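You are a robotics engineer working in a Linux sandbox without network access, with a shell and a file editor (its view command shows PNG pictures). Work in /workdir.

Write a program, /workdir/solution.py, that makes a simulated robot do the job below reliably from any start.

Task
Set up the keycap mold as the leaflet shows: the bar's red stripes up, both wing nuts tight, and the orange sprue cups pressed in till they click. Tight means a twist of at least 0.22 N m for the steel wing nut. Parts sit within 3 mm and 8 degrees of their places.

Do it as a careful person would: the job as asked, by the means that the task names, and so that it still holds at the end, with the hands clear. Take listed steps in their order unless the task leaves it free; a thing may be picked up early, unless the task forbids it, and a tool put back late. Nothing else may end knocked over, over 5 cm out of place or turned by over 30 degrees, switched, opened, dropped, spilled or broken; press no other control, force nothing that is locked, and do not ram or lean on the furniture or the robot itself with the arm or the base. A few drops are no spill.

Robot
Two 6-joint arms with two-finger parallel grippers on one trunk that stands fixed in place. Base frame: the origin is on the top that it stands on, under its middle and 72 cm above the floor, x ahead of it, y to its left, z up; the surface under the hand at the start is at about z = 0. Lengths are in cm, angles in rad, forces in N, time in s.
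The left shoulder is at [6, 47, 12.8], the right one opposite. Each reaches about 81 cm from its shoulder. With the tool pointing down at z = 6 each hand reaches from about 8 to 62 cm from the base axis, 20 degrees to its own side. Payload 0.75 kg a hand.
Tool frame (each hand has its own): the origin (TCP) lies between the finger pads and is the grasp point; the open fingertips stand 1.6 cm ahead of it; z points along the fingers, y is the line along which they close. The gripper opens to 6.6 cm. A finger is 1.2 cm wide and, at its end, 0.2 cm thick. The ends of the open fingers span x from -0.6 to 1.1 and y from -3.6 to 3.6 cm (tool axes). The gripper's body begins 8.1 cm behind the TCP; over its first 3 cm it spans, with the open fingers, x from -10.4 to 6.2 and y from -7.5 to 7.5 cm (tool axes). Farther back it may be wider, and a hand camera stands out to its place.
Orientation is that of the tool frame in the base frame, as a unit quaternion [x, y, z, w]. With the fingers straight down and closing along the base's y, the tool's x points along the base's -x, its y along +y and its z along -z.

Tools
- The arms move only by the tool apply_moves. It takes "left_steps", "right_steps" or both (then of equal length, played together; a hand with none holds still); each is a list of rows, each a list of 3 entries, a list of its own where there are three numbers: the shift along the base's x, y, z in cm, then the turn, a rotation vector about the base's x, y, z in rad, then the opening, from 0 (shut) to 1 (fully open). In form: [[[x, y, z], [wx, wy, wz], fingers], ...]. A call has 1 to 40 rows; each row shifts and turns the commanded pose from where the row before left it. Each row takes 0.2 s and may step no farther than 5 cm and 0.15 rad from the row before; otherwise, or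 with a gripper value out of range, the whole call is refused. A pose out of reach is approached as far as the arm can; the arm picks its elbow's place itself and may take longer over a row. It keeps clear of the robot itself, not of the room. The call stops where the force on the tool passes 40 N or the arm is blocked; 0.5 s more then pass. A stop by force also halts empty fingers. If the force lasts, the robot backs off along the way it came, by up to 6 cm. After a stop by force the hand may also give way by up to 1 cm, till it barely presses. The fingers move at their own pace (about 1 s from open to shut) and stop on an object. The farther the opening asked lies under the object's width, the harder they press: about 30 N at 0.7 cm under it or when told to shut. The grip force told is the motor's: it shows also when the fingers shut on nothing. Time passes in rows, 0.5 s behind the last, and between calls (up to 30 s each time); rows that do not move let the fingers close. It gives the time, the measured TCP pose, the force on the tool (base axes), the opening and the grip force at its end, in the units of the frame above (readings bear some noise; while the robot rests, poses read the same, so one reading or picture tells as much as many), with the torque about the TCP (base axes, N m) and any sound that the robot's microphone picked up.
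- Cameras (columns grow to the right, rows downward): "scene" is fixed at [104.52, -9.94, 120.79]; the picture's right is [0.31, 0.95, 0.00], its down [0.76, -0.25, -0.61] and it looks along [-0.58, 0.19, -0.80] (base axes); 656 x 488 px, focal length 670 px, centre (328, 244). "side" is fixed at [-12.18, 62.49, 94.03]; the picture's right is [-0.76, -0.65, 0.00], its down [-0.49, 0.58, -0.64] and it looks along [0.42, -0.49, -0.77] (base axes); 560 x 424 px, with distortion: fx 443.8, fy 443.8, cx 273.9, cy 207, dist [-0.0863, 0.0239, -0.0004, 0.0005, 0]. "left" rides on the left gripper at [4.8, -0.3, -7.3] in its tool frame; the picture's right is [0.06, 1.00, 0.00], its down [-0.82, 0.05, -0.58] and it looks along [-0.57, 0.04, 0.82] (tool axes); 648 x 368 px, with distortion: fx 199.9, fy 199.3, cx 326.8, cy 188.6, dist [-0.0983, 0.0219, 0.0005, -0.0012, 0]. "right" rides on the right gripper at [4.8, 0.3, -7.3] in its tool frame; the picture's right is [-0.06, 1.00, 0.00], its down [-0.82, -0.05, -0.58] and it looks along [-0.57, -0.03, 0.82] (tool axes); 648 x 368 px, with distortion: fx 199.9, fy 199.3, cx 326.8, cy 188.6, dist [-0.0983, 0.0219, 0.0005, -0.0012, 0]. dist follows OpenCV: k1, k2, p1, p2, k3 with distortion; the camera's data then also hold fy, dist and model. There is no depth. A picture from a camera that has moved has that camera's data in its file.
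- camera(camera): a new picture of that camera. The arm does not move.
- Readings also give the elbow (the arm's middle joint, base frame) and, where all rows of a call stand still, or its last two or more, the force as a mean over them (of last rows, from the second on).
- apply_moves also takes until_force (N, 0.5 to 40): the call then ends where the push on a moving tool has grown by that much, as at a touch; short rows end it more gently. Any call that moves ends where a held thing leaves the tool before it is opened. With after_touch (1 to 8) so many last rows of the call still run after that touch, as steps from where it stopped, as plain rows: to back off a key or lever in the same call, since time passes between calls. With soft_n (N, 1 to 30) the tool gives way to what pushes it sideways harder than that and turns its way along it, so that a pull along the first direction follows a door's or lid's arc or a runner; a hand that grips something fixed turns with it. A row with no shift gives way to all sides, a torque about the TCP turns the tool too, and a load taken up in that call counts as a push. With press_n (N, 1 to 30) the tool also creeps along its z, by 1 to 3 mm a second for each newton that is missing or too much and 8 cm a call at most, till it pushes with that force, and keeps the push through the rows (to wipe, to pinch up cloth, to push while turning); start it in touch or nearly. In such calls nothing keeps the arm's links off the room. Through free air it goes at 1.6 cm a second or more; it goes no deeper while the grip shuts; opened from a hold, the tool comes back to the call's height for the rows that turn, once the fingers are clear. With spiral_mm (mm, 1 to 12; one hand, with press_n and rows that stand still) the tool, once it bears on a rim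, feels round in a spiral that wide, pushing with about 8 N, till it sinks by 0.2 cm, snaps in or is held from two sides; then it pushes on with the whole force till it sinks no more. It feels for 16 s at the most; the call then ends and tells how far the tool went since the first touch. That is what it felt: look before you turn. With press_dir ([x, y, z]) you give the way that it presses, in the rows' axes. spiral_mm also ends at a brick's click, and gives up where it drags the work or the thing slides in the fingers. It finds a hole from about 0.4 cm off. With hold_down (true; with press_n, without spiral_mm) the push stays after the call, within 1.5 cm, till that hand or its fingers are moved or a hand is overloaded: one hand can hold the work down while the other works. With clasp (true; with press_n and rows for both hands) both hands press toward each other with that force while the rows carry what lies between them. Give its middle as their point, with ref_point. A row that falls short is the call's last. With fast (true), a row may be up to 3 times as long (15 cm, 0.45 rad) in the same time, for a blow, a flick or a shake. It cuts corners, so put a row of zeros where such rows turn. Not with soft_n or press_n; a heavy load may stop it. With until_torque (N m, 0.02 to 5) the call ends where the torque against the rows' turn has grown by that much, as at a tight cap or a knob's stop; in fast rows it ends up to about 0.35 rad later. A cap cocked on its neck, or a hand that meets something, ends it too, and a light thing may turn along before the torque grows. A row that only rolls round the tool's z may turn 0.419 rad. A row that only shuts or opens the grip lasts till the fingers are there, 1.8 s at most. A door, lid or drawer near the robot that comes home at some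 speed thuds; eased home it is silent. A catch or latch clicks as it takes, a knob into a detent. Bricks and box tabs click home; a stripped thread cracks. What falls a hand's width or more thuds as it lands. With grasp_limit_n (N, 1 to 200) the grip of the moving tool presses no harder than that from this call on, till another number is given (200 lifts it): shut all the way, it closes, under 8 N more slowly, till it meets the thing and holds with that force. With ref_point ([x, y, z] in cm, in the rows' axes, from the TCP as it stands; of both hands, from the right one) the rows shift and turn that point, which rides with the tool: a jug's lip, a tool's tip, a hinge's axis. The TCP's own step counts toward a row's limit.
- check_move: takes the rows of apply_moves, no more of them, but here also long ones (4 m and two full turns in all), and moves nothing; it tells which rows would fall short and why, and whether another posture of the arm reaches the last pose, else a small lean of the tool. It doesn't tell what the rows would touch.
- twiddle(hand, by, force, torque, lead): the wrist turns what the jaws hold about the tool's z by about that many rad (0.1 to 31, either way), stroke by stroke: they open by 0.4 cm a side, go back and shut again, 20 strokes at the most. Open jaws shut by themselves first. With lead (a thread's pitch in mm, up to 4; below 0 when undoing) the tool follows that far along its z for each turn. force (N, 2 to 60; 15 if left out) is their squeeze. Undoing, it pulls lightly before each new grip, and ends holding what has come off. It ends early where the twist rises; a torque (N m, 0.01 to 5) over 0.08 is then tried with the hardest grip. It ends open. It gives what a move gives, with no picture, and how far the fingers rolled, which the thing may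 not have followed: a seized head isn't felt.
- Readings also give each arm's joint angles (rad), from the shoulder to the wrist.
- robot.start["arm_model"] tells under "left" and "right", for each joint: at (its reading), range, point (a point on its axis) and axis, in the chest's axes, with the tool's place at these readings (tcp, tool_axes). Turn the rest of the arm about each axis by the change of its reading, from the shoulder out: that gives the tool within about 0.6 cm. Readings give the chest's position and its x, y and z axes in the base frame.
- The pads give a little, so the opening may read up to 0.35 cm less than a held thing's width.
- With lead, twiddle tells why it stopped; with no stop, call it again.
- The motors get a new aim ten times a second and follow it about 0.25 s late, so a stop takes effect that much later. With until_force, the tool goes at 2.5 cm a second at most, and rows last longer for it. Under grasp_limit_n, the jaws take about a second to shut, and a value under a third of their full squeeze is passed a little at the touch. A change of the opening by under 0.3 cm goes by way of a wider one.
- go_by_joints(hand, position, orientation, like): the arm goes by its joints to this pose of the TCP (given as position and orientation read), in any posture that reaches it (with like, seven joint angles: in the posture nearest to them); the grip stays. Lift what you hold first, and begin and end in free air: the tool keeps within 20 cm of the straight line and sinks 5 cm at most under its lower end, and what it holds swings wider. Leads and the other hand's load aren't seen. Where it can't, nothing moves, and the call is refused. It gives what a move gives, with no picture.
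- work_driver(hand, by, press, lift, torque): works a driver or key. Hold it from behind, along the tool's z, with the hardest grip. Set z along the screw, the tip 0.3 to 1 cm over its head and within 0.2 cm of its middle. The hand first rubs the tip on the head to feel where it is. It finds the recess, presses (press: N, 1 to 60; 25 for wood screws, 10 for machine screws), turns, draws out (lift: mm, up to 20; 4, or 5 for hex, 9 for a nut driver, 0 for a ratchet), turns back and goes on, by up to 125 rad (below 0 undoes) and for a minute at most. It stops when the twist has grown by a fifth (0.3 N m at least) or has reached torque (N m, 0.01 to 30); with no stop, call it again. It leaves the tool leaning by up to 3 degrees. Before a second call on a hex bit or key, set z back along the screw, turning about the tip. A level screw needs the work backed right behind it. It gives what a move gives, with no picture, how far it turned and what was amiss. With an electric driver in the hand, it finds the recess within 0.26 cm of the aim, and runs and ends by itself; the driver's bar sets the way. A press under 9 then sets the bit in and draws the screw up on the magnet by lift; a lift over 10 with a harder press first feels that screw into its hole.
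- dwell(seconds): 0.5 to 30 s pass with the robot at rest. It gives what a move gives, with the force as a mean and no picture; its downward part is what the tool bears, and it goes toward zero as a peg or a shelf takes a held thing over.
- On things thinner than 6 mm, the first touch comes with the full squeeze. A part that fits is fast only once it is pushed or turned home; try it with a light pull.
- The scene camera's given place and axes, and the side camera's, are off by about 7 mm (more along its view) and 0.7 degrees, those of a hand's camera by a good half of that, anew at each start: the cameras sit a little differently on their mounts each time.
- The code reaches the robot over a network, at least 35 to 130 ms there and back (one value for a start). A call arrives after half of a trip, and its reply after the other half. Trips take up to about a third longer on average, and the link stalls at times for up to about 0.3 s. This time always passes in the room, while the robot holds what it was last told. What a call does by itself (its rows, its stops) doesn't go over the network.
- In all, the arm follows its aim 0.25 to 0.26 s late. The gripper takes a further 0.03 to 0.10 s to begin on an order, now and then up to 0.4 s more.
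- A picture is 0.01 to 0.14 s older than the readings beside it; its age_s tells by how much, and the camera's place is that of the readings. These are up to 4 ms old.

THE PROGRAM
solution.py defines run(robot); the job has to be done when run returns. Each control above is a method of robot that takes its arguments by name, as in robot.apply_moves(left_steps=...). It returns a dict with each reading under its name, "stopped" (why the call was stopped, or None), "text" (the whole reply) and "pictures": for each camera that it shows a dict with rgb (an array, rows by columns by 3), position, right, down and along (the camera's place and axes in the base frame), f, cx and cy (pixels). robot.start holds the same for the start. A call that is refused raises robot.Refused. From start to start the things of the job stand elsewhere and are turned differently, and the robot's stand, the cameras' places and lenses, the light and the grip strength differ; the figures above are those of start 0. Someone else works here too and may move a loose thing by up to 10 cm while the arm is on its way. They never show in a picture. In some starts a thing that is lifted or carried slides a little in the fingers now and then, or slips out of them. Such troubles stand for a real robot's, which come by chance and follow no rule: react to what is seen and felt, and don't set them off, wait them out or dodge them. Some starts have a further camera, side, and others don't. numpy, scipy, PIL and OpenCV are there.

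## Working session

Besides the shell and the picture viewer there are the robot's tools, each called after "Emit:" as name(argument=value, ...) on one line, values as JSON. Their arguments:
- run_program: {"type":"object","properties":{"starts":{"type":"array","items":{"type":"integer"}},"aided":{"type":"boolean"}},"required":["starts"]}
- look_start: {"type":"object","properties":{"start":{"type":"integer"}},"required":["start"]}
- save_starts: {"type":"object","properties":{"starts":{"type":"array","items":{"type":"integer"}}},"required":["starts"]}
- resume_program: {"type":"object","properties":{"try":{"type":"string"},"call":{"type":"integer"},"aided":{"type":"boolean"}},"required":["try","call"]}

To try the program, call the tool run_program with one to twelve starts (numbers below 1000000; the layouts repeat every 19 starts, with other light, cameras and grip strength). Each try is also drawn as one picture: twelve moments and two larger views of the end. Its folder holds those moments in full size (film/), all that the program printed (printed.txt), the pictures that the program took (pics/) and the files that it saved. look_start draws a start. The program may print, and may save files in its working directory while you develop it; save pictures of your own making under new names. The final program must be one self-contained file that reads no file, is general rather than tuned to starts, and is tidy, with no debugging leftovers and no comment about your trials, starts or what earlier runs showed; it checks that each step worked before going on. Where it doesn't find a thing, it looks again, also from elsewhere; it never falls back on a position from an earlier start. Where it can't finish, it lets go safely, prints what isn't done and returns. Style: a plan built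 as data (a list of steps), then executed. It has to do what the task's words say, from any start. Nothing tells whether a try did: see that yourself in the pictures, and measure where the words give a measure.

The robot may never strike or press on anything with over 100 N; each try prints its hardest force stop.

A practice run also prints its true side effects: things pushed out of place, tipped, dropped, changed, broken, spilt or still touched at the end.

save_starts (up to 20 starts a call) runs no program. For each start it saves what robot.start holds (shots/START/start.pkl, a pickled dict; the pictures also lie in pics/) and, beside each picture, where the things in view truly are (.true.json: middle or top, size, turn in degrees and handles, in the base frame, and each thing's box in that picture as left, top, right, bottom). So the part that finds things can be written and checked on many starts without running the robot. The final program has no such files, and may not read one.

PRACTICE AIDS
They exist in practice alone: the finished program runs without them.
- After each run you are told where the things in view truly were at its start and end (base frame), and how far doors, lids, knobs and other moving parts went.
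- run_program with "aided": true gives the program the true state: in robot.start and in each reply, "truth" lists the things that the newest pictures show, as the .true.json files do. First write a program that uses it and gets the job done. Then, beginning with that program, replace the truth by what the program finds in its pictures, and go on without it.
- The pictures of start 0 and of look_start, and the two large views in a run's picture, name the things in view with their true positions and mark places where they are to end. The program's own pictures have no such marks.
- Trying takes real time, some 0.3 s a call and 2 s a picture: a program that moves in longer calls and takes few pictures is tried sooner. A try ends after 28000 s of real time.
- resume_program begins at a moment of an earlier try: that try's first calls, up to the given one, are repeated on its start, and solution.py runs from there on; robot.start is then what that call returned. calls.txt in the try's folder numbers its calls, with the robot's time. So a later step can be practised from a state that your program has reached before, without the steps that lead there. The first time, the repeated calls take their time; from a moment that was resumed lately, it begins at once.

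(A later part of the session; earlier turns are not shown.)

Emit:
run_program(starts=[122,123,124,125,126,127,128,129,130,131,132,133], aided=false)

```text
start 122: the program ran to its end; ended at 756 s after 677 calls; force stops 0; side effects: none; picture: runs/052_start122/film.png
truly, at the start (base frame, cm): pink mold block middle [22.2, 20.5, 2.0], turned -86.0 degrees; small mold core middle [29.7, -25.5, 1.7], turned -93.0 degrees; teal mold block middle [26.2, 29.0, 2.0], turned -89.0 degrees; large mold core middle [21.7, -18.5, 1.7], turned -89.0 degrees; yellow mold block middle [30.2, 22.5, 2.0], turned -87.0 degrees; medium mold core middle [29.2, -17.5, 1.7], turned -91.0 degrees; mold clamp bar middle [18.7, 1.5, 2.3], turned -90.0 degrees; steel wing nut middle [38.2, 24.5, 1.9], turned -90.0 degrees; steel wing nut middle [38.2, 31.5, 1.9], turned -90.0 degrees; sprue cup middle [38.2, -22.5, 2.0], turned -90.0 degrees; sprue cup middle [38.2, -27.8, 2.0], turned -90.0 degrees; sprue cup middle [38.2, -33.1, 2.0], turned -90.0 degrees; mold clamp base middle [27.2, 1.5, 4.3], turned -90.0 degrees; keycap mold board middle [30.7, 1.5, 1.0], turned -90.0 degrees; yellow tray middle [27.2, -50.5, 1.5], turned -90.0 degrees
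truly, at the end (base frame, cm): pink mold block middle [27.3, 7.5, 3.2], turned -90.0 degrees; small mold core middle [27.3, 7.5, 4.5], turned -90.0 degrees; teal mold block middle [27.2, 1.5, 3.2], turned -90.0 degrees; large mold core middle [27.2, 1.6, 4.5], turned -90.0 degrees; yellow mold block middle [27.1, -4.5, 3.2], turned -90.0 degrees; medium mold core middle [27.2, -4.4, 4.5], turned -90.0 degrees; mold clamp bar middle [27.1, 1.4, 5.7], turned -90.0 degrees; steel wing nut middle [27.2, -9.7, 7.0], turned -168.0 degrees; steel wing nut middle [27.2, 12.7, 7.0], turned 124.0 degrees; sprue cup middle [27.1, -4.6, 6.5], turned -106.0 degrees; sprue cup middle [27.2, 7.4, 6.5], turned -28.0 degrees; sprue cup middle [27.1, 1.4, 6.5], turned -94.0 degrees; yellow tray middle [27.2, -50.5, 1.5], turned -90.0 degrees; keycap mold leaflet middle [58.6, 46.0, 13.3], turned -88.0 degrees; mold clamp base middle [27.2, 1.5, 4.3], turned -90.0 degrees; keycap mold board middle [30.7, 1.5, 1.0], turned -90.0 degrees
The mold is set up.

start 123: the program ran to its end; ended at 810 s after 689 calls; force stops 0; side effects: none; picture: runs/052_start123/film.png
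truly, at the start (base frame, cm): pink mold block middle [22.2, 20.5, 2.0], turned -86.0 degrees; small mold core middle [29.7, -25.5, 1.7], turned -93.0 degrees; teal mold block middle [26.2, 29.0, 2.0], turned -89.0 degrees; large mold core middle [21.7, -18.5, 1.7], turned -89.0 degrees; yellow mold block middle [30.2, 22.5, 2.0], turned -87.0 degrees; medium mold core middle [29.2, -17.5, 1.7], turned -91.0 degrees; mold clamp bar middle [18.7, 1.5, 2.3], turned -90.0 degrees; steel wing nut middle [38.2, 24.5, 1.9], turned -90.0 degrees; steel wing nut middle [38.2, 31.5, 1.9], turned -90.0 degrees; sprue cup middle [38.2, -22.5, 2.0], turned -90.0 degrees; sprue cup middle [38.2, -27.8, 2.0], turned -90.0 degrees; sprue cup middle [38.2, -33.1, 2.0], turned -90.0 degrees; mold clamp base middle [27.2, 1.5, 4.3], turned -90.0 degrees; keycap mold board middle [30.7, 1.5, 1.0], turned -90.0 degrees; yellow tray middle [27.2, -50.5, 1.5], turned -90.0 degrees; keycap mold leaflet middle [58.2, 43.5, 13.3], turned -90.0 degrees
truly, at the end (base frame, cm): pink mold block middle [27.2, 7.4, 3.2], turned -90.0 degrees; small mold core middle [27.3, 7.5, 4.5], turned -90.0 degrees; teal mold block middle [27.2, 1.5, 3.2], turned -91.0 degrees; large mold core middle [27.1, 1.5, 4.5], turned -91.0 degrees; yellow mold block middle [27.1, -4.4, 3.2], turned -90.0 degrees; medium mold core middle [27.1, -4.5, 4.5], turned -90.0 degrees; mold clamp bar middle [27.2, 1.4, 5.7], turned -90.0 degrees; steel wing nut middle [27.2, 12.7, 7.0], turned 117.0 degrees; steel wing nut middle [27.1, -9.7, 7.0], turned -162.0 degrees; sprue cup middle [27.2, 7.4, 6.5], turned -58.0 degrees; sprue cup middle [27.2, 1.4, 6.5], turned -111.0 degrees; sprue cup middle [27.1, -4.6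, 6.5], turned -86.0 degrees; yellow tray middle [27.2, -50.5, 1.5], turned -90.0 degrees; keycap mold leaflet middle [58.2, 43.5, 13.3], turned -90.0 degrees; mold clamp base middle [27.2, 1.5, 4.3], turned -90.0 degrees; keycap mold board middle [30.7, 1.5, 1.0], turned -90.0 degrees
Trying to put in the yellow block: the yellow block is not where it was
The mold is set up.

start 124: the program ran to its end; ended at 752 s after 662 calls; force stops 0; side effects: none; picture: runs/052_start124/film.png
truly, at the start (base frame, cm): pink mold block middle [22.2, 20.5, 2.0], turned -86.0 degrees; small mold core middle [29.7, -25.5, 1.7], turned -93.0 degrees; teal mold block middle [26.2, 29.0, 2.0], turned -89.0 degrees; large mold core middle [21.7, -18.5, 1.7], turned -89.0 degrees; yellow mold block middle [30.2, 22.5, 2.0], turned -87.0 degrees; medium mold core middle [29.2, -17.5, 1.7], turned -91.0 degrees; mold clamp bar middle [18.7, 1.5, 2.3], turned -90.0 degrees; steel wing nut middle [38.2, 24.5, 1.9], turned -90.0 degrees; steel wing nut middle [38.2, 31.5, 1.9], turned -90.0 degrees; sprue cup middle [38.2, -22.5, 2.0], turned -90.0 degrees; sprue cup middle [38.2, -27.8, 2.0], turned -90.0 degrees; sprue cup middle [38.2, -33.1, 2.0], turned -90.0 degrees; mold clamp base middle [27.2, 1.5, 4.3], turned -90.0 degrees; keycap mold board middle [30.7, 1.5, 1.0], turned -90.0 degrees; yellow tray middle [27.2, -50.5, 1.5], turned -90.0 degrees; keycap mold leaflet middle [58.2, 43.5, 13.3], turned -90.0 degrees
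truly, at the end (base frame, cm): pink mold block middle [27.2, 7.5, 3.2], turned -90.0 degrees; small mold core middle [27.2, 7.4, 4.5], turned -90.0 degrees; teal mold block middle [27.2, 1.6, 3.2], turned -90.0 degrees; large mold core middle [27.2, 1.6, 4.5], turned -90.0 degrees; yellow mold block middle [27.2, -4.4, 3.2], turned -90.0 degrees; medium mold core middle [27.2, -4.5, 4.5], turned -90.0 degrees; mold clamp bar middle [27.2, 1.5, 5.7], turned -90.0 degrees; steel wing nut middle [27.2, -9.7, 7.0], turned -169.0 degrees; steel wing nut middle [27.2, 12.7, 7.0], turned 125.0 degrees; sprue cup middle [27.2, -4.5, 6.5], turned -97.0 degrees; sprue cup middle [27.2, 7.5, 6.5], turned -27.0 degrees; sprue cup middle [27.2, 1.5, 6.5], turned -91.0 degrees; yellow tray middle [27.2, -50.5, 1.5], turned -90.0 degrees; keycap mold leaflet middle [58.2, 43.5, 13.3], turned -90.0 degrees; mold clamp base middle [27.2, 1.5, 4.3], turned -90.0 degrees; keycap mold board middle [30.7, 1.5, 1.0], turned -90.0 degrees
Trying to put in the core for the pink block: the core for the pink block is not where it was
The mold is set up.

start 125: the program ran to its end; ended at 814 s after 675 calls; force stops 0; side effects: none; picture: runs/052_start125/film.png
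truly, at the start (base frame, cm): pink mold block middle [22.2, 20.5, 2.0], turned -86.0 degrees; small mold core middle [29.7, -25.5, 1.7], turned -93.0 degrees; teal mold block middle [26.2, 29.0, 2.0], turned -89.0 degrees; large mold core middle [21.7, -18.5, 1.7], turned -89.0 degrees; yellow mold block middle [30.2, 22.5, 2.0], turned -87.0 degrees; medium mold core middle [29.2, -17.5, 1.7], turned -91.0 degrees; mold clamp bar middle [18.7, 1.5, 2.3], turned -90.0 degrees; steel wing nut middle [38.2, 24.5, 1.9], turned -90.0 degrees; steel wing nut middle [38.2, 31.5, 1.9], turned -90.0 degrees; sprue cup middle [38.2, -22.5, 2.0], turned -90.0 degrees; sprue cup middle [38.2, -27.8, 2.0], turned -90.0 degrees; sprue cup middle [38.2, -33.1, 2.0], turned -90.0 degrees; mold clamp base middle [27.2, 1.5, 4.3], turned -90.0 degrees; keycap mold board middle [30.7, 1.5, 1.0], turned -90.0 degrees; yellow tray middle [27.2, -50.5, 1.5], turned -90.0 degrees; keycap mold leaflet middle [58.2, 43.5, 13.3], turned -90.0 degrees
truly, at the end (base frame, cm): pink mold block middle [27.2, 7.5, 3.2], turned -90.0 degrees; small mold core middle [27.2, 7.5, 4.5], turned -90.0 degrees; teal mold block middle [27.2, 1.5, 3.2], turned -90.0 degrees; large mold core middle [27.2, 1.5, 4.5], turned -90.0 degrees; yellow mold block middle [27.2, -4.5, 3.2], turned -90.0 degrees; medium mold core middle [27.2, -4.5, 4.5], turned -90.0 degrees; mold clamp bar middle [27.1, 1.5, 5.7], turned -90.0 degrees; steel wing nut middle [27.2, -9.7, 7.0], turned -168.0 degrees; steel wing nut middle [27.3, 12.7, 7.0], turned 118.0 degrees; sprue cup middle [27.2, 7.5, 6.5], turned -8.0 degrees; sprue cup middle [27.1, 1.5, 6.5], turned -82.0 degrees; sprue cup middle [27.1, -4.5,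 6.5], turned -103.0 degrees; yellow tray middle [27.2, -50.5, 1.5], turned -90.0 degrees; keycap mold leaflet middle [58.2, 43.5, 13.3], turned -90.0 degrees; mold clamp base middle [27.2, 1.5, 4.3], turned -90.0 degrees; keycap mold board middle [30.7, 1.5, 1.0], turned -90.0 degrees
The mold is set up.

start 126: the program ran to its end; ended at 769 s after 676 calls; force stops 0; side effects: none; picture: runs/052_start126/film.png
truly, at the start (base frame, cm): pink mold block middle [22.2, 20.5, 2.0], turned -86.0 degrees; small mold core middle [29.7, -25.5, 1.7], turned -93.0 degrees; teal mold block middle [26.2, 29.0, 2.0], turned -89.0 degrees; large mold core middle [21.7, -18.5, 1.7], turned -89.0 degrees; yellow mold block middle [30.2, 22.5, 2.0], turned -87.0 degrees; medium mold core middle [29.2, -17.5, 1.7], turned -91.0 degrees; mold clamp bar middle [18.7, 1.5, 2.3], turned -90.0 degrees; steel wing nut middle [38.2, 24.5, 1.9], turned -90.0 degrees; steel wing nut middle [38.2, 31.5, 1.9], turned -90.0 degrees; sprue cup middle [38.2, -22.5, 2.0], turned -90.0 degrees; sprue cup middle [38.2, -27.8, 2.0], turned -90.0 degrees; sprue cup middle [38.2, -33.1, 2.0], turned -90.0 degrees; mold clamp base middle [27.2, 1.5, 4.3], turned -90.0 degrees; keycap mold board middle [30.7, 1.5, 1.0], turned -90.0 degrees; yellow tray middle [27.2, -50.5, 1.5], turned -90.0 degrees; keycap mold leaflet middle [58.2, 43.5, 13.3], turned -90.0 degrees
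truly, at the end (base frame, cm): pink mold block middle [27.2, 7.5, 3.2], turned -90.0 degrees; small mold core middle [27.2, 7.4, 4.5], turned -90.0 degrees; teal mold block middle [27.2, 1.5, 3.2], turned -90.0 degrees; large mold core middle [27.2, 1.5, 4.5], turned -90.0 degrees; yellow mold block middle [27.2, -4.5, 3.2], turned -90.0 degrees; medium mold core middle [27.2, -4.5, 4.5], turned -90.0 degrees; mold clamp bar middle [27.2, 1.4, 5.7], turned -90.0 degrees; steel wing nut middle [27.2, 12.7, 7.0], turned 117.0 degrees; steel wing nut middle [27.2, -9.7, 7.0], turned -156.0 degrees; sprue cup middle [27.1, -4.6, 6.5], turned -103.0 degrees; sprue cup middle [27.2, 7.4, 6.5], turned -25.0 degrees; sprue cup middle [27.2, 1.4, 6.5], turned -99.0 degrees; yellow tray middle [27.2, -50.5, 1.5], turned -90.0 degrees; keycap mold leaflet middle [58.2, 43.5, 13.3], turned -90.0 degrees; mold clamp base middle [27.2, 1.5, 4.3], turned -90.0 degrees; keycap mold board middle [30.7, 1.5, 1.0], turned -90.0 degrees
The mold is set up.

start 127: the program ran to its end; ended at 778 s after 673 calls; force stops 0; side effects: none; picture: runs/052_start127/film.png
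truly, at the start (base frame, cm): pink mold block middle [22.2, 20.5, 2.0], turned -86.0 degrees; small mold core middle [29.7, -25.5, 1.7], turned -93.0 degrees; teal mold block middle [26.2, 29.0, 2.0], turned -89.0 degrees; large mold core middle [21.7, -18.5, 1.7], turned -89.0 degrees; yellow mold block middle [30.2, 22.5, 2.0], turned -87.0 degrees; medium mold core middle [29.2, -17.5, 1.7], turned -91.0 degrees; mold clamp bar middle [18.7, 1.5, 2.3], turned -90.0 degrees; steel wing nut middle [38.2, 24.5, 1.9], turned -90.0 degrees; steel wing nut middle [38.2, 31.5, 1.9], turned -90.0 degrees; sprue cup middle [38.2, -22.5, 2.0], turned -90.0 degrees; sprue cup middle [38.2, -27.8, 2.0], turned -90.0 degrees; sprue cup middle [38.2, -33.1, 2.0], turned -90.0 degrees; mold clamp base middle [27.2, 1.5, 4.3], turned -90.0 degrees; keycap mold board middle [30.7, 1.5, 1.0], turned -90.0 degrees; yellow tray middle [27.2, -50.5, 1.5], turned -90.0 degrees; keycap mold leaflet middle [58.2, 43.5, 13.3], turned -90.0 degrees
truly, at the end (base frame, cm): pink mold block middle [27.3, 7.5, 3.2], turned -90.0 degrees; small mold core middle [27.3, 7.5, 4.5], turned -90.0 degrees; teal mold block middle [27.2, 1.5, 3.2], turned -90.0 degrees; large mold core middle [27.2, 1.5, 4.5], turned -90.0 degrees; yellow mold block middle [27.2, -4.5, 3.2], turned -90.0 degrees; medium mold core middle [27.1, -4.6, 4.5], turned -90.0 degrees; mold clamp bar middle [27.1, 1.5, 5.7], turned -90.0 degrees; steel wing nut middle [27.1, -9.7, 7.0], turned -161.0 degrees; steel wing nut middle [27.3, 12.7, 7.0], turned 113.0 degrees; sprue cup middle [27.2, 7.5, 6.5], turned -32.0 degrees; sprue cup middle [27.1, 1.5, 6.5], turned -76.0 degrees; sprue cup middle [27.1, -4.5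, 6.5], turned -99.0 degrees; yellow tray middle [27.2, -50.5, 1.5], turned -90.0 degrees; keycap mold leaflet middle [58.2, 43.5, 13.3], turned -90.0 degrees; mold clamp base middle [27.2, 1.5, 4.3], turned -90.0 degrees; keycap mold board middle [30.7, 1.5, 1.0], turned -90.0 degrees
The mold is set up.

start 128: the program ran to its end; ended at 767 s after 653 calls; force stops 0; side effects: none; picture: runs/052_start128/film.png
truly, at the start (base frame, cm): pink mold block middle [22.2, 20.5, 2.0], turned -86.0 degrees; small mold core middle [29.7, -25.5, 1.7], turned -93.0 degrees; teal mold block middle [26.2, 29.0, 2.0], turned -89.0 degrees; large mold core middle [21.7, -18.5, 1.7], turned -89.0 degrees; yellow mold block middle [30.2, 22.5, 2.0], turned -87.0 degrees; medium mold core middle [29.2, -17.5, 1.7], turned -91.0 degrees; mold clamp bar middle [18.7, 1.5, 2.3], turned -90.0 degrees; steel wing nut middle [38.2, 24.5, 1.9], turned -90.0 degrees; steel wing nut middle [38.2, 31.5, 1.9], turned -90.0 degrees; sprue cup middle [38.2, -22.5, 2.0], turned -90.0 degrees; sprue cup middle [38.2, -27.8, 2.0], turned -90.0 degrees; sprue cup middle [38.2, -33.1, 2.0], turned -90.0 degrees; mold clamp base middle [27.2, 1.5, 4.3], turned -90.0 degrees; keycap mold board middle [30.7, 1.5, 1.0], turned -90.0 degrees; yellow tray middle [27.2, -50.5, 1.5], turned -90.0 degrees
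truly, at the end (base frame, cm): pink mold block middle [27.2, 7.5, 3.2], turned -90.0 degrees; small mold core middle [27.2, 7.5, 4.5], turned -90.0 degrees; teal mold block middle [27.2, 1.6, 3.2], turned -90.0 degrees; large mold core middle [27.2, 1.6, 4.5], turned -90.0 degrees; yellow mold block middle [27.2, -4.4, 3.2], turned -90.0 degrees; medium mold core middle [27.2, -4.5, 4.5], turned -90.0 degrees; mold clamp bar middle [27.2, 1.4, 5.7], turned -90.0 degrees; steel wing nut middle [27.2, -9.7, 7.0], turned -161.0 degrees; steel wing nut middle [27.2, 12.7, 7.0], turned 117.0 degrees; sprue cup middle [27.2, 7.4, 6.5], turned -72.0 degrees; sprue cup middle [27.2, 1.4, 6.5], turned -88.0 degrees; sprue cup middle [27.1, -4.6, 6.5], turned -80.0 degrees; yellow tray middle [27.2, -50.5, 1.5], turned -90.0 degrees; keycap mold leaflet middle [58.2, 43.5, 13.3], turned -90.0 degrees; mold clamp base middle [27.2, 1.5, 4.3], turned -90.0 degrees; keycap mold board middle [30.7, 1.5, 1.0], turned -90.0 degrees
The mold is set up.

start 129: the program ran to its end; ended at 768 s after 653 calls; force stops 0; side effects: none; picture: runs/052_start129/film.png
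truly, at the start (base frame, cm): pink mold block middle [22.2, 20.5, 2.0], turned -86.0 degrees; small mold core middle [29.7, -25.5, 1.7], turned -93.0 degrees; teal mold block middle [26.2, 29.0, 2.0], turned -89.0 degrees; large mold core middle [21.7, -18.5, 1.7], turned -89.0 degrees; yellow mold block middle [30.2, 22.5, 2.0], turned -87.0 degrees; medium mold core middle [29.2, -17.5, 1.7], turned -91.0 degrees; mold clamp bar middle [18.7, 1.5, 2.3], turned -90.0 degrees; steel wing nut middle [38.2, 24.5, 1.9], turned -90.0 degrees; steel wing nut middle [38.2, 31.5, 1.9], turned -90.0 degrees; sprue cup middle [38.2, -22.5, 2.0], turned -90.0 degrees; sprue cup middle [38.2, -27.8, 2.0], turned -90.0 degrees; sprue cup middle [38.2, -33.1, 2.0], turned -90.0 degrees; mold clamp base middle [27.2, 1.5, 4.3], turned -90.0 degrees; keycap mold board middle [30.7, 1.5, 1.0], turned -90.0 degrees; yellow tray middle [27.2, -50.5, 1.5], turned -90.0 degrees
truly, at the end (base frame, cm): pink mold block middle [27.3, 7.5, 3.2], turned -90.0 degrees; small mold core middle [27.2, 7.4, 4.5], turned -90.0 degrees; teal mold block middle [27.2, 1.5, 3.2], turned -90.0 degrees; large mold core middle [27.3, 1.5, 4.5], turned -90.0 degrees; yellow mold block middle [27.2, -4.5, 3.2], turned -90.0 degrees; medium mold core middle [27.2, -4.5, 4.5], turned -90.0 degrees; mold clamp bar middle [27.2, 1.4, 5.7], turned -90.0 degrees; steel wing nut middle [27.2, -9.7, 7.0], turned -152.0 degrees; steel wing nut middle [27.3, 12.7, 7.0], turned 119.0 degrees; sprue cup middle [27.2, -4.6, 6.5], turned -109.0 degrees; sprue cup middle [27.2, 7.4, 6.5], turned -56.0 degrees; sprue cup middle [27.2, 1.4, 6.5], turned -94.0 degrees; yellow tray middle [27.2, -50.5, 1.5],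 turned -90.0 degrees; keycap mold leaflet middle [58.2, 43.5, 13.3], turned -90.0 degrees; mold clamp base middle [27.2, 1.5, 4.3], turned -90.0 degrees; keycap mold board middle [30.7, 1.5, 1.0], turned -90.0 degrees
Trying to put in the core for the yellow block: the core for the yellow block is not where it was
Trying to put in the clamp bar: stopped in row 8 (left hand): the held thing left the tool; the commanded pose is now the measured one
The mold is set up.

start 130: the program ran to its end; ended at 786 s after 685 calls; force stops 0; side effects: none; picture: runs/052_start130/film.png
truly, at the start (base frame, cm): pink mold block middle [22.2, 20.5, 2.0], turned -86.0 degrees; small mold core middle [29.7, -25.5, 1.7], turned -93.0 degrees; teal mold block middle [26.2, 29.0, 2.0], turned -89.0 degrees; large mold core middle [21.7, -18.5, 1.7], turned -89.0 degrees; yellow mold block middle [30.2, 22.5, 2.0], turned -87.0 degrees; medium mold core middle [29.2, -17.5, 1.7], turned -91.0 degrees; mold clamp bar middle [18.7, 1.5, 2.3], turned -90.0 degrees; steel wing nut middle [38.2, 24.5, 1.9], turned -90.0 degrees; steel wing nut middle [38.2, 31.5, 1.9], turned -90.0 degrees; sprue cup middle [38.2, -22.5, 2.0], turned -90.0 degrees; sprue cup middle [38.2, -27.8, 2.0], turned -90.0 degrees; sprue cup middle [38.2, -33.1, 2.0], turned -90.0 degrees; mold clamp base middle [27.2, 1.5, 4.3], turned -90.0 degrees; keycap mold board middle [30.7, 1.5, 1.0], turned -90.0 degrees; yellow tray middle [27.2, -50.5, 1.5], turned -90.0 degrees
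truly, at the end (base frame, cm): pink mold block middle [27.2, 7.6, 3.2], turned -90.0 degrees; small mold core middle [27.2, 7.6, 4.5], turned -90.0 degrees; teal mold block middle [27.2, 1.5, 3.2], turned -90.0 degrees; large mold core middle [27.2, 1.5, 4.5], turned -91.0 degrees; yellow mold block middle [27.2, -4.4, 3.2], turned -90.0 degrees; medium mold core middle [27.2, -4.4, 4.5], turned -90.0 degrees; mold clamp bar middle [27.2, 1.5, 5.7], turned -90.0 degrees; steel wing nut middle [27.2, -9.6, 7.0], turned -164.0 degrees; steel wing nut middle [27.3, 12.8, 7.0], turned 121.0 degrees; sprue cup middle [27.2, 7.5, 6.5], turned -76.0 degrees; sprue cup middle [27.2, 1.5, 6.5], turned -107.0 degrees; sprue cup middle [27.2, -4.5, 6.5], turned -103.0 degrees; yellow tray middle [27.2, -50.5, 1.5], turned -90.0 degrees; keycap mold leaflet middle [58.2, 43.5, 13.3], turned -90.0 degrees; mold clamp base middle [27.2, 1.6, 4.3], turned -90.0 degrees; keycap mold board middle [30.7, 1.5, 1.0], turned -90.0 degrees
Trying to put in the yellow block: the yellow block is not where it was
The mold is set up.

start 131: the program ran to its end; ended at 810 s after 700 calls; force stops 0; side effects: none; picture: runs/052_start131/film.png
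truly, at the start (base frame, cm): pink mold block middle [22.2, 20.5, 2.0], turned -86.0 degrees; small mold core middle [29.7, -25.5, 1.7], turned -93.0 degrees; teal mold block middle [26.2, 29.0, 2.0], turned -89.0 degrees; large mold core middle [21.7, -18.5, 1.7], turned -89.0 degrees; yellow mold block middle [30.2, 22.5, 2.0], turned -87.0 degrees; medium mold core middle [29.2, -17.5, 1.7], turned -91.0 degrees; mold clamp bar middle [18.7, 1.5, 2.3], turned -90.0 degrees; steel wing nut middle [38.2, 24.5, 1.9], turned -90.0 degrees; steel wing nut middle [38.2, 31.5, 1.9], turned -90.0 degrees; sprue cup middle [38.2, -22.5, 2.0], turned -90.0 degrees; sprue cup middle [38.2, -27.8, 2.0], turned -90.0 degrees; sprue cup middle [38.2, -33.1, 2.0], turned -90.0 degrees; mold clamp base middle [27.2, 1.5, 4.3], turned -90.0 degrees; keycap mold board middle [30.7, 1.5, 1.0], turned -90.0 degrees; yellow tray middle [27.2, -50.5, 1.5], turned -90.0 degrees
truly, at the end (base frame, cm): pink mold block middle [27.2, 7.5, 3.2], turned -90.0 degrees; small mold core middle [27.2, 7.4, 4.5], turned -90.0 degrees; teal mold block middle [27.2, 1.5, 3.2], turned -90.0 degrees; large mold core middle [27.2, 1.5, 4.5], turned -90.0 degrees; yellow mold block middle [27.2, -4.5, 3.2], turned -90.0 degrees; medium mold core middle [27.1, -4.5, 4.5], turned -90.0 degrees; mold clamp bar middle [27.1, 1.4, 5.7], turned -90.0 degrees; steel wing nut middle [27.1, -9.7, 7.0], turned -171.0 degrees; steel wing nut middle [27.3, 12.7, 7.0], turned 119.0 degrees; sprue cup middle [27.1, -4.6, 6.5], turned -102.0 degrees; sprue cup middle [27.2, 7.4, 6.5], turned -27.0 degrees; sprue cup middle [27.1, 1.4, 6.5], turned -90.0 degrees; yellow tray middle [27.2, -50.5, 1.5],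 turned -90.0 degrees; keycap mold leaflet middle [58.2, 43.5, 13.3], turned -90.0 degrees; mold clamp base middle [27.2, 1.5, 4.3], turned -90.0 degrees; keycap mold board middle [30.7, 1.5, 1.0], turned -90.0 degrees
The mold is set up.

start 132: the program ran to its end; ended at 740 s after 634 calls; force stops 0; side effects: none; picture: runs/052_start132/film.png
truly, at the start (base frame, cm): pink mold block middle [22.2, 20.5, 2.0], turned -86.0 degrees; small mold core middle [29.7, -25.5, 1.7], turned -93.0 degrees; teal mold block middle [26.2, 29.0, 2.0], turned -89.0 degrees; large mold core middle [21.7, -18.5, 1.7], turned -89.0 degrees; yellow mold block middle [30.2, 22.5, 2.0], turned -87.0 degrees; medium mold core middle [29.2, -17.5, 1.7], turned -91.0 degrees; mold clamp bar middle [18.7, 1.5, 2.3], turned -90.0 degrees; steel wing nut middle [38.2, 24.5, 1.9], turned -90.0 degrees; steel wing nut middle [38.2, 31.5, 1.9], turned -90.0 degrees; sprue cup middle [38.2, -22.5, 2.0], turned -90.0 degrees; sprue cup middle [38.2, -27.8, 2.0], turned -90.0 degrees; sprue cup middle [38.2, -33.1, 2.0], turned -90.0 degrees; mold clamp base middle [27.2, 1.5, 4.3], turned -90.0 degrees; keycap mold board middle [30.7, 1.5, 1.0], turned -90.0 degrees; yellow tray middle [27.2, -50.5, 1.5], turned -90.0 degrees; orange sock middle [47.6, -62.6, 0.4], its own corners (two of the hem, then the upper outer ends) [[40.8, -75.5, 0.5], [53.8, -64.8, 0.5], [50.3, -47.6, 0.6], [44.8, -49.1, 0.7]], the middle of its top edge [46.5, -65.2, 0.1], 100% lying open
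truly, at the end (base frame, cm): pink mold block middle [27.2, 7.5, 3.2], turned -90.0 degrees; small mold core middle [27.2, 7.5, 4.5], turned -90.0 degrees; teal mold block middle [27.2, 1.5, 3.2], turned -90.0 degrees; large mold core middle [27.2, 1.5, 4.5], turned -90.0 degrees; yellow mold block middle [27.1, -4.5, 3.2], turned -90.0 degrees; medium mold core middle [27.2, -4.6, 4.5], turned -90.0 degrees; mold clamp bar middle [27.1, 1.4, 5.7], turned -90.0 degrees; steel wing nut middle [27.2, 12.7, 7.0], turned 116.0 degrees; steel wing nut middle [27.1, -9.7, 7.0], turned -158.0 degrees; sprue cup middle [27.1, 7.4, 6.5], turned -17.0 degrees; sprue cup middle [27.1, 1.4, 6.5], turned -75.0 degrees; sprue cup middle [27.1, -4.6, 6.5], turned -108.0 degrees; yellow tray middle [27.2, -50.5, 1.5], turned -90.0 degrees; keycap mold leaflet middle [58.2, 43.5, 13.3], turned -90.0 degrees; mold clamp base middle [27.2, 1.5, 4.3], turned -90.0 degrees; keycap mold board middle [30.7, 1.5, 1.0], turned -90.0 degrees
The mold is set up.

start 133: the program ran to its end; ended at 814 s after 705 calls; force stops 0; side effects: none; picture: runs/052_start133/film.png
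truly, at the start (base frame, cm): pink mold block middle [22.2, 20.5, 2.0], turned -86.0 degrees; small mold core middle [29.7, -25.5, 1.7], turned -93.0 degrees; teal mold block middle [26.2, 29.0, 2.0], turned -89.0 degrees; large mold core middle [21.7, -18.5, 1.7], turned -89.0 degrees; yellow mold block middle [30.2, 22.5, 2.0], turned -87.0 degrees; medium mold core middle [29.2, -17.5, 1.7], turned -91.0 degrees; mold clamp bar middle [18.7, 1.5, 2.3], turned -90.0 degrees; steel wing nut middle [38.2, 24.5, 1.9], turned -90.0 degrees; steel wing nut middle [38.2, 31.5, 1.9], turned -90.0 degrees; sprue cup middle [38.2, -22.5, 2.0], turned -90.0 degrees; sprue cup middle [38.2, -27.8, 2.0], turned -90.0 degrees; sprue cup middle [38.2, -33.1, 2.0], turned -90.0 degrees; mold clamp base middle [27.2, 1.5, 4.3], turned -90.0 degrees; keycap mold board middle [30.7, 1.5, 1.0], turned -90.0 degrees; yellow tray middle [27.2, -50.5, 1.5], turned -90.0 degrees
truly, at the end (base frame, cm): pink mold block middle [27.3, 7.5, 3.2], turned -90.0 degrees; small mold core middle [27.3, 7.4, 4.5], turned -90.0 degrees; teal mold block middle [27.2, 1.4, 3.2], turned -90.0 degrees; large mold core middle [27.2, 1.4, 4.5], turned -90.0 degrees; yellow mold block middle [27.1, -4.6, 3.2], turned -90.0 degrees; medium mold core middle [27.1, -4.5, 4.5], turned -90.0 degrees; mold clamp bar middle [27.2, 1.4, 5.7], turned -90.0 degrees; steel wing nut middle [27.1, -9.7, 7.0], turned -173.0 degrees; steel wing nut middle [27.3, 12.7, 7.0], turned 117.0 degrees; sprue cup middle [27.2, -4.6, 6.5], turned -75.0 degrees; sprue cup middle [27.2, 1.4, 6.5], turned -113.0 degrees; sprue cup middle [27.2, 7.4, 6.5], turned -2.0 degrees; yellow tray middle [27.2, -50.5, 1.5], turned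 -90.0 degrees; keycap mold leaflet middle [58.6, 37.7, 13.3], turned -91.0 degrees; mold clamp base middle [27.2, 1.5, 4.3], turned -90.0 degrees; keycap mold board middle [30.7, 1.5, 1.0], turned -90.0 degrees
Trying to put in the teal block: the teal block is not where it was
The mold is set up.
```

View /workdir/runs/052_start129/film.png

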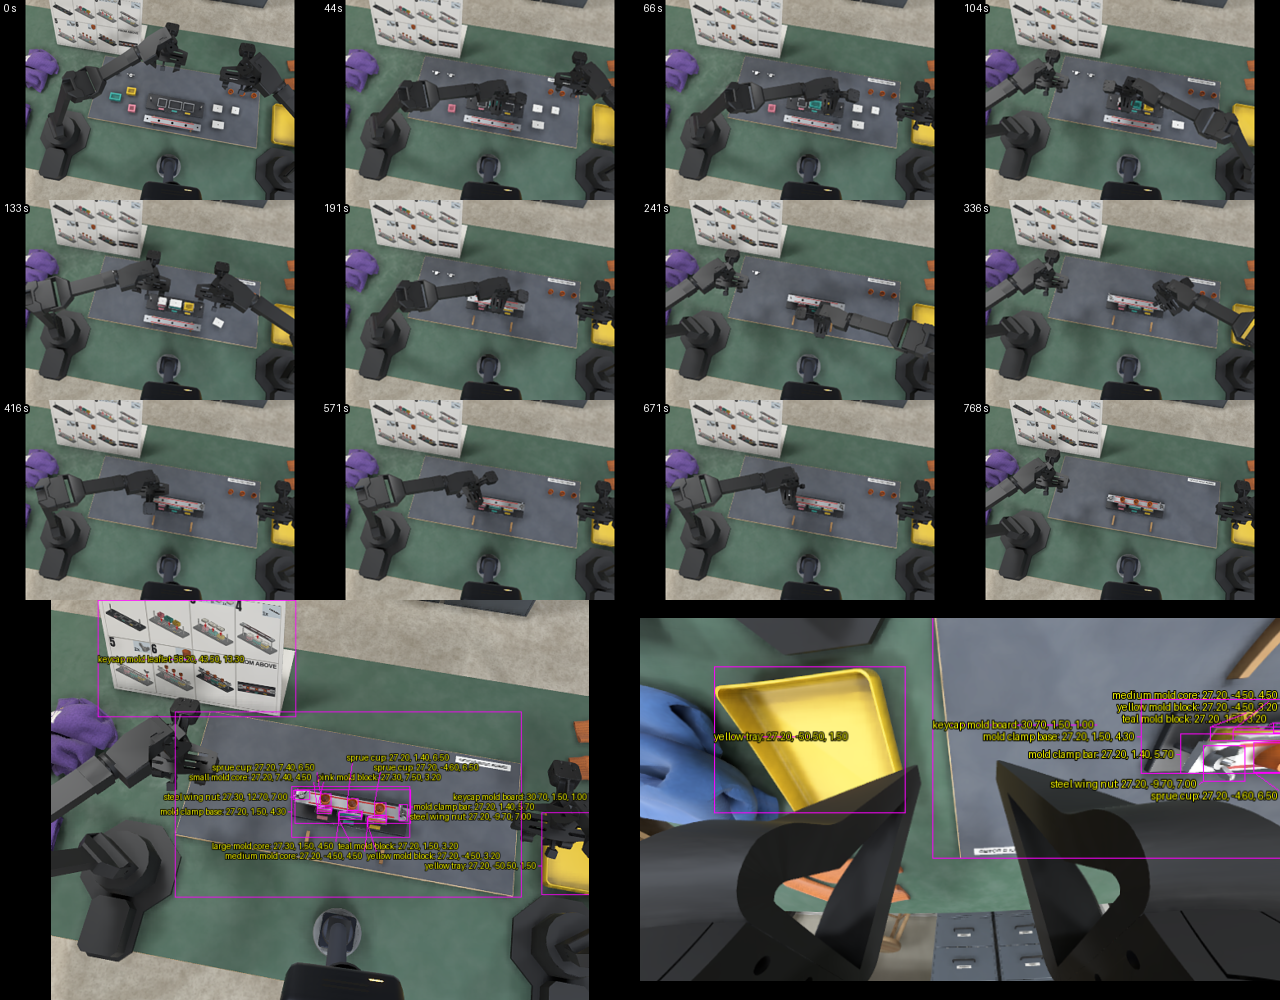

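View /workdir/runs/052_start133/film.png

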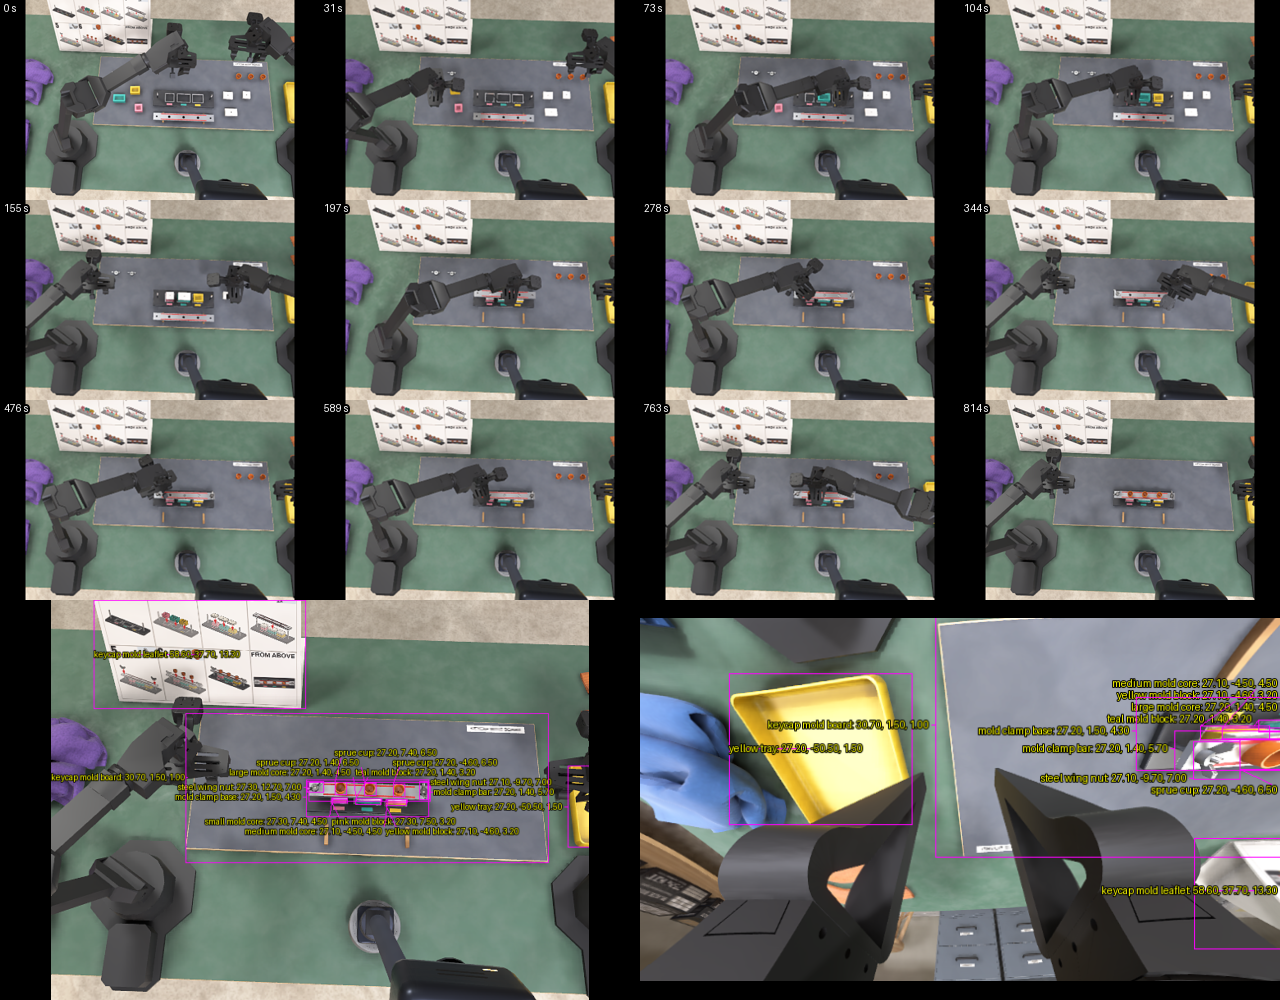

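```bash
cd /workdir; ls runs/052_start129 runs/052_start129/film; ls runs/052_start133/pics | sed 's/^[0-9]*_//' | sort | uniq -c; head -8 runs/052_start129/calls.txt | cut -c1-400; grep -n -i "left the tool" runs/052_start129/calls.txt | cut -c1-500; grep -n "1.32" runs/052_start129/calls.txt | tail -3 | cut -c1-500; md5sum solution.py
```

```text
runs/052_start129:
calls.txt
film
film.png
pics
printed.txt
solution.py

runs/052_start129/film:
00_0s.png
01_44s.png
02_66s.png
03_104s.png
04_133s.png
05_191s.png
06_241s.png
07_336s.png
08_416s.png
09_571s.png
10_671s.png
11_768s.png
     88 left.json
     88 left.png
     99 right.json
     99 right.png
      1 scene.json
      1 scene.png
      1 side.json
      1 side.png
1 2.0 s apply_moves
2 2.1 s camera
3 12.6 s apply_moves
4 12.6 s camera
5 14.1 s apply_moves
6 14.1 s camera
7 18.9 s apply_moves
8 19.0 s camera
241:241 328.1 s apply_moves
81048451176b53d6521d78727867174e  solution.py
```

```bash
cd /workdir; python3 - <<'E'
import cv2, glob, numpy as np
d='runs/052_start129'
ts=[float(l.split()[1]) for l in open(d+'/calls.txt') if 'camera' in l]
fs=sorted(glob.glob(d+'/pics/*_[lr]*.png'))[2:]
print(len(ts),len(fs))
sel=[(t,f) for t,f in zip(ts,fs) if 155<t<195 and 'left' in f][:12]
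ims=[]
for t,f in sel:
    im=cv2.resize(cv2.imread(f),(432,245)); cv2.putText(im,'%.0fs %s'%(t,f[-12:-4]),(4,16),0,.5,(0,255,255),1); ims.append(im)
ims+= [np.zeros((245,432,3),np.uint8)]*(12-len(ims))
ff=sorted(glob.glob('runs/052_start122/film/*.png'))
a,b=[cv2.resize(cv2.imread(f),(432,320)) for f in (ff[0],ff[-1])]
cv2.imwrite('check052.png',np.vstack([np.hstack(ims[i:i+3]) for i in range(0,12,3)]+[np.hstack([a,b,cv2.absdiff(a,b)])]))
E
for d in runs/052_*; do cmp $d/solution.py solution.py; done; grep -l "The mold is set up" runs/052_*/printed.txt | wc -l; grep -H Trying runs/052_*/printed.txt | cut -c1-170
```

```text
171 171
12
runs/052_start123/printed.txt:Trying to put in the yellow block: the yellow block is not where it was
runs/052_start124/printed.txt:Trying to put in the core for the pink block: the core for the pink block is not where it was
runs/052_start129/printed.txt:Trying to put in the core for the yellow block: the core for the yellow block is not where it was
runs/052_start129/printed.txt:Trying to put in the clamp bar: stopped in row 8 (left hand): the held thing left the tool; the commanded pose is now the measured one
runs/052_start130/printed.txt:Trying to put in the yellow block: the yellow block is not where it was
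runs/052_start133/printed.txt:Trying to put in the teal block: the teal block is not where it was
```

View /workdir/check052.png

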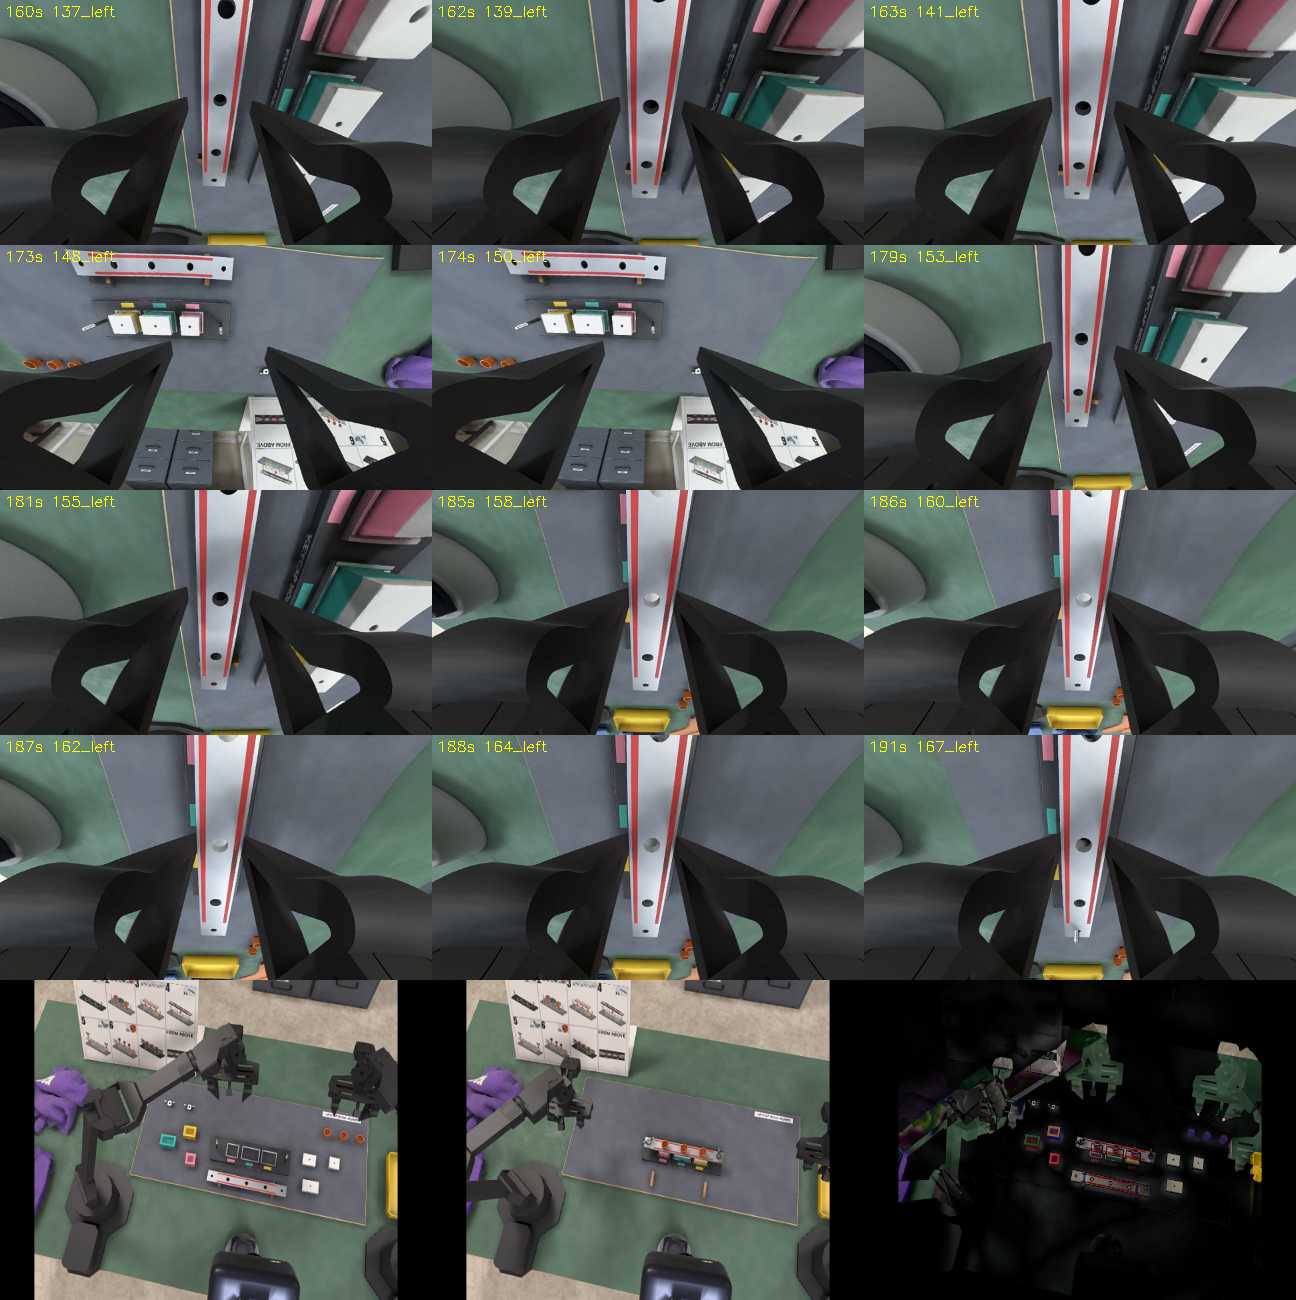

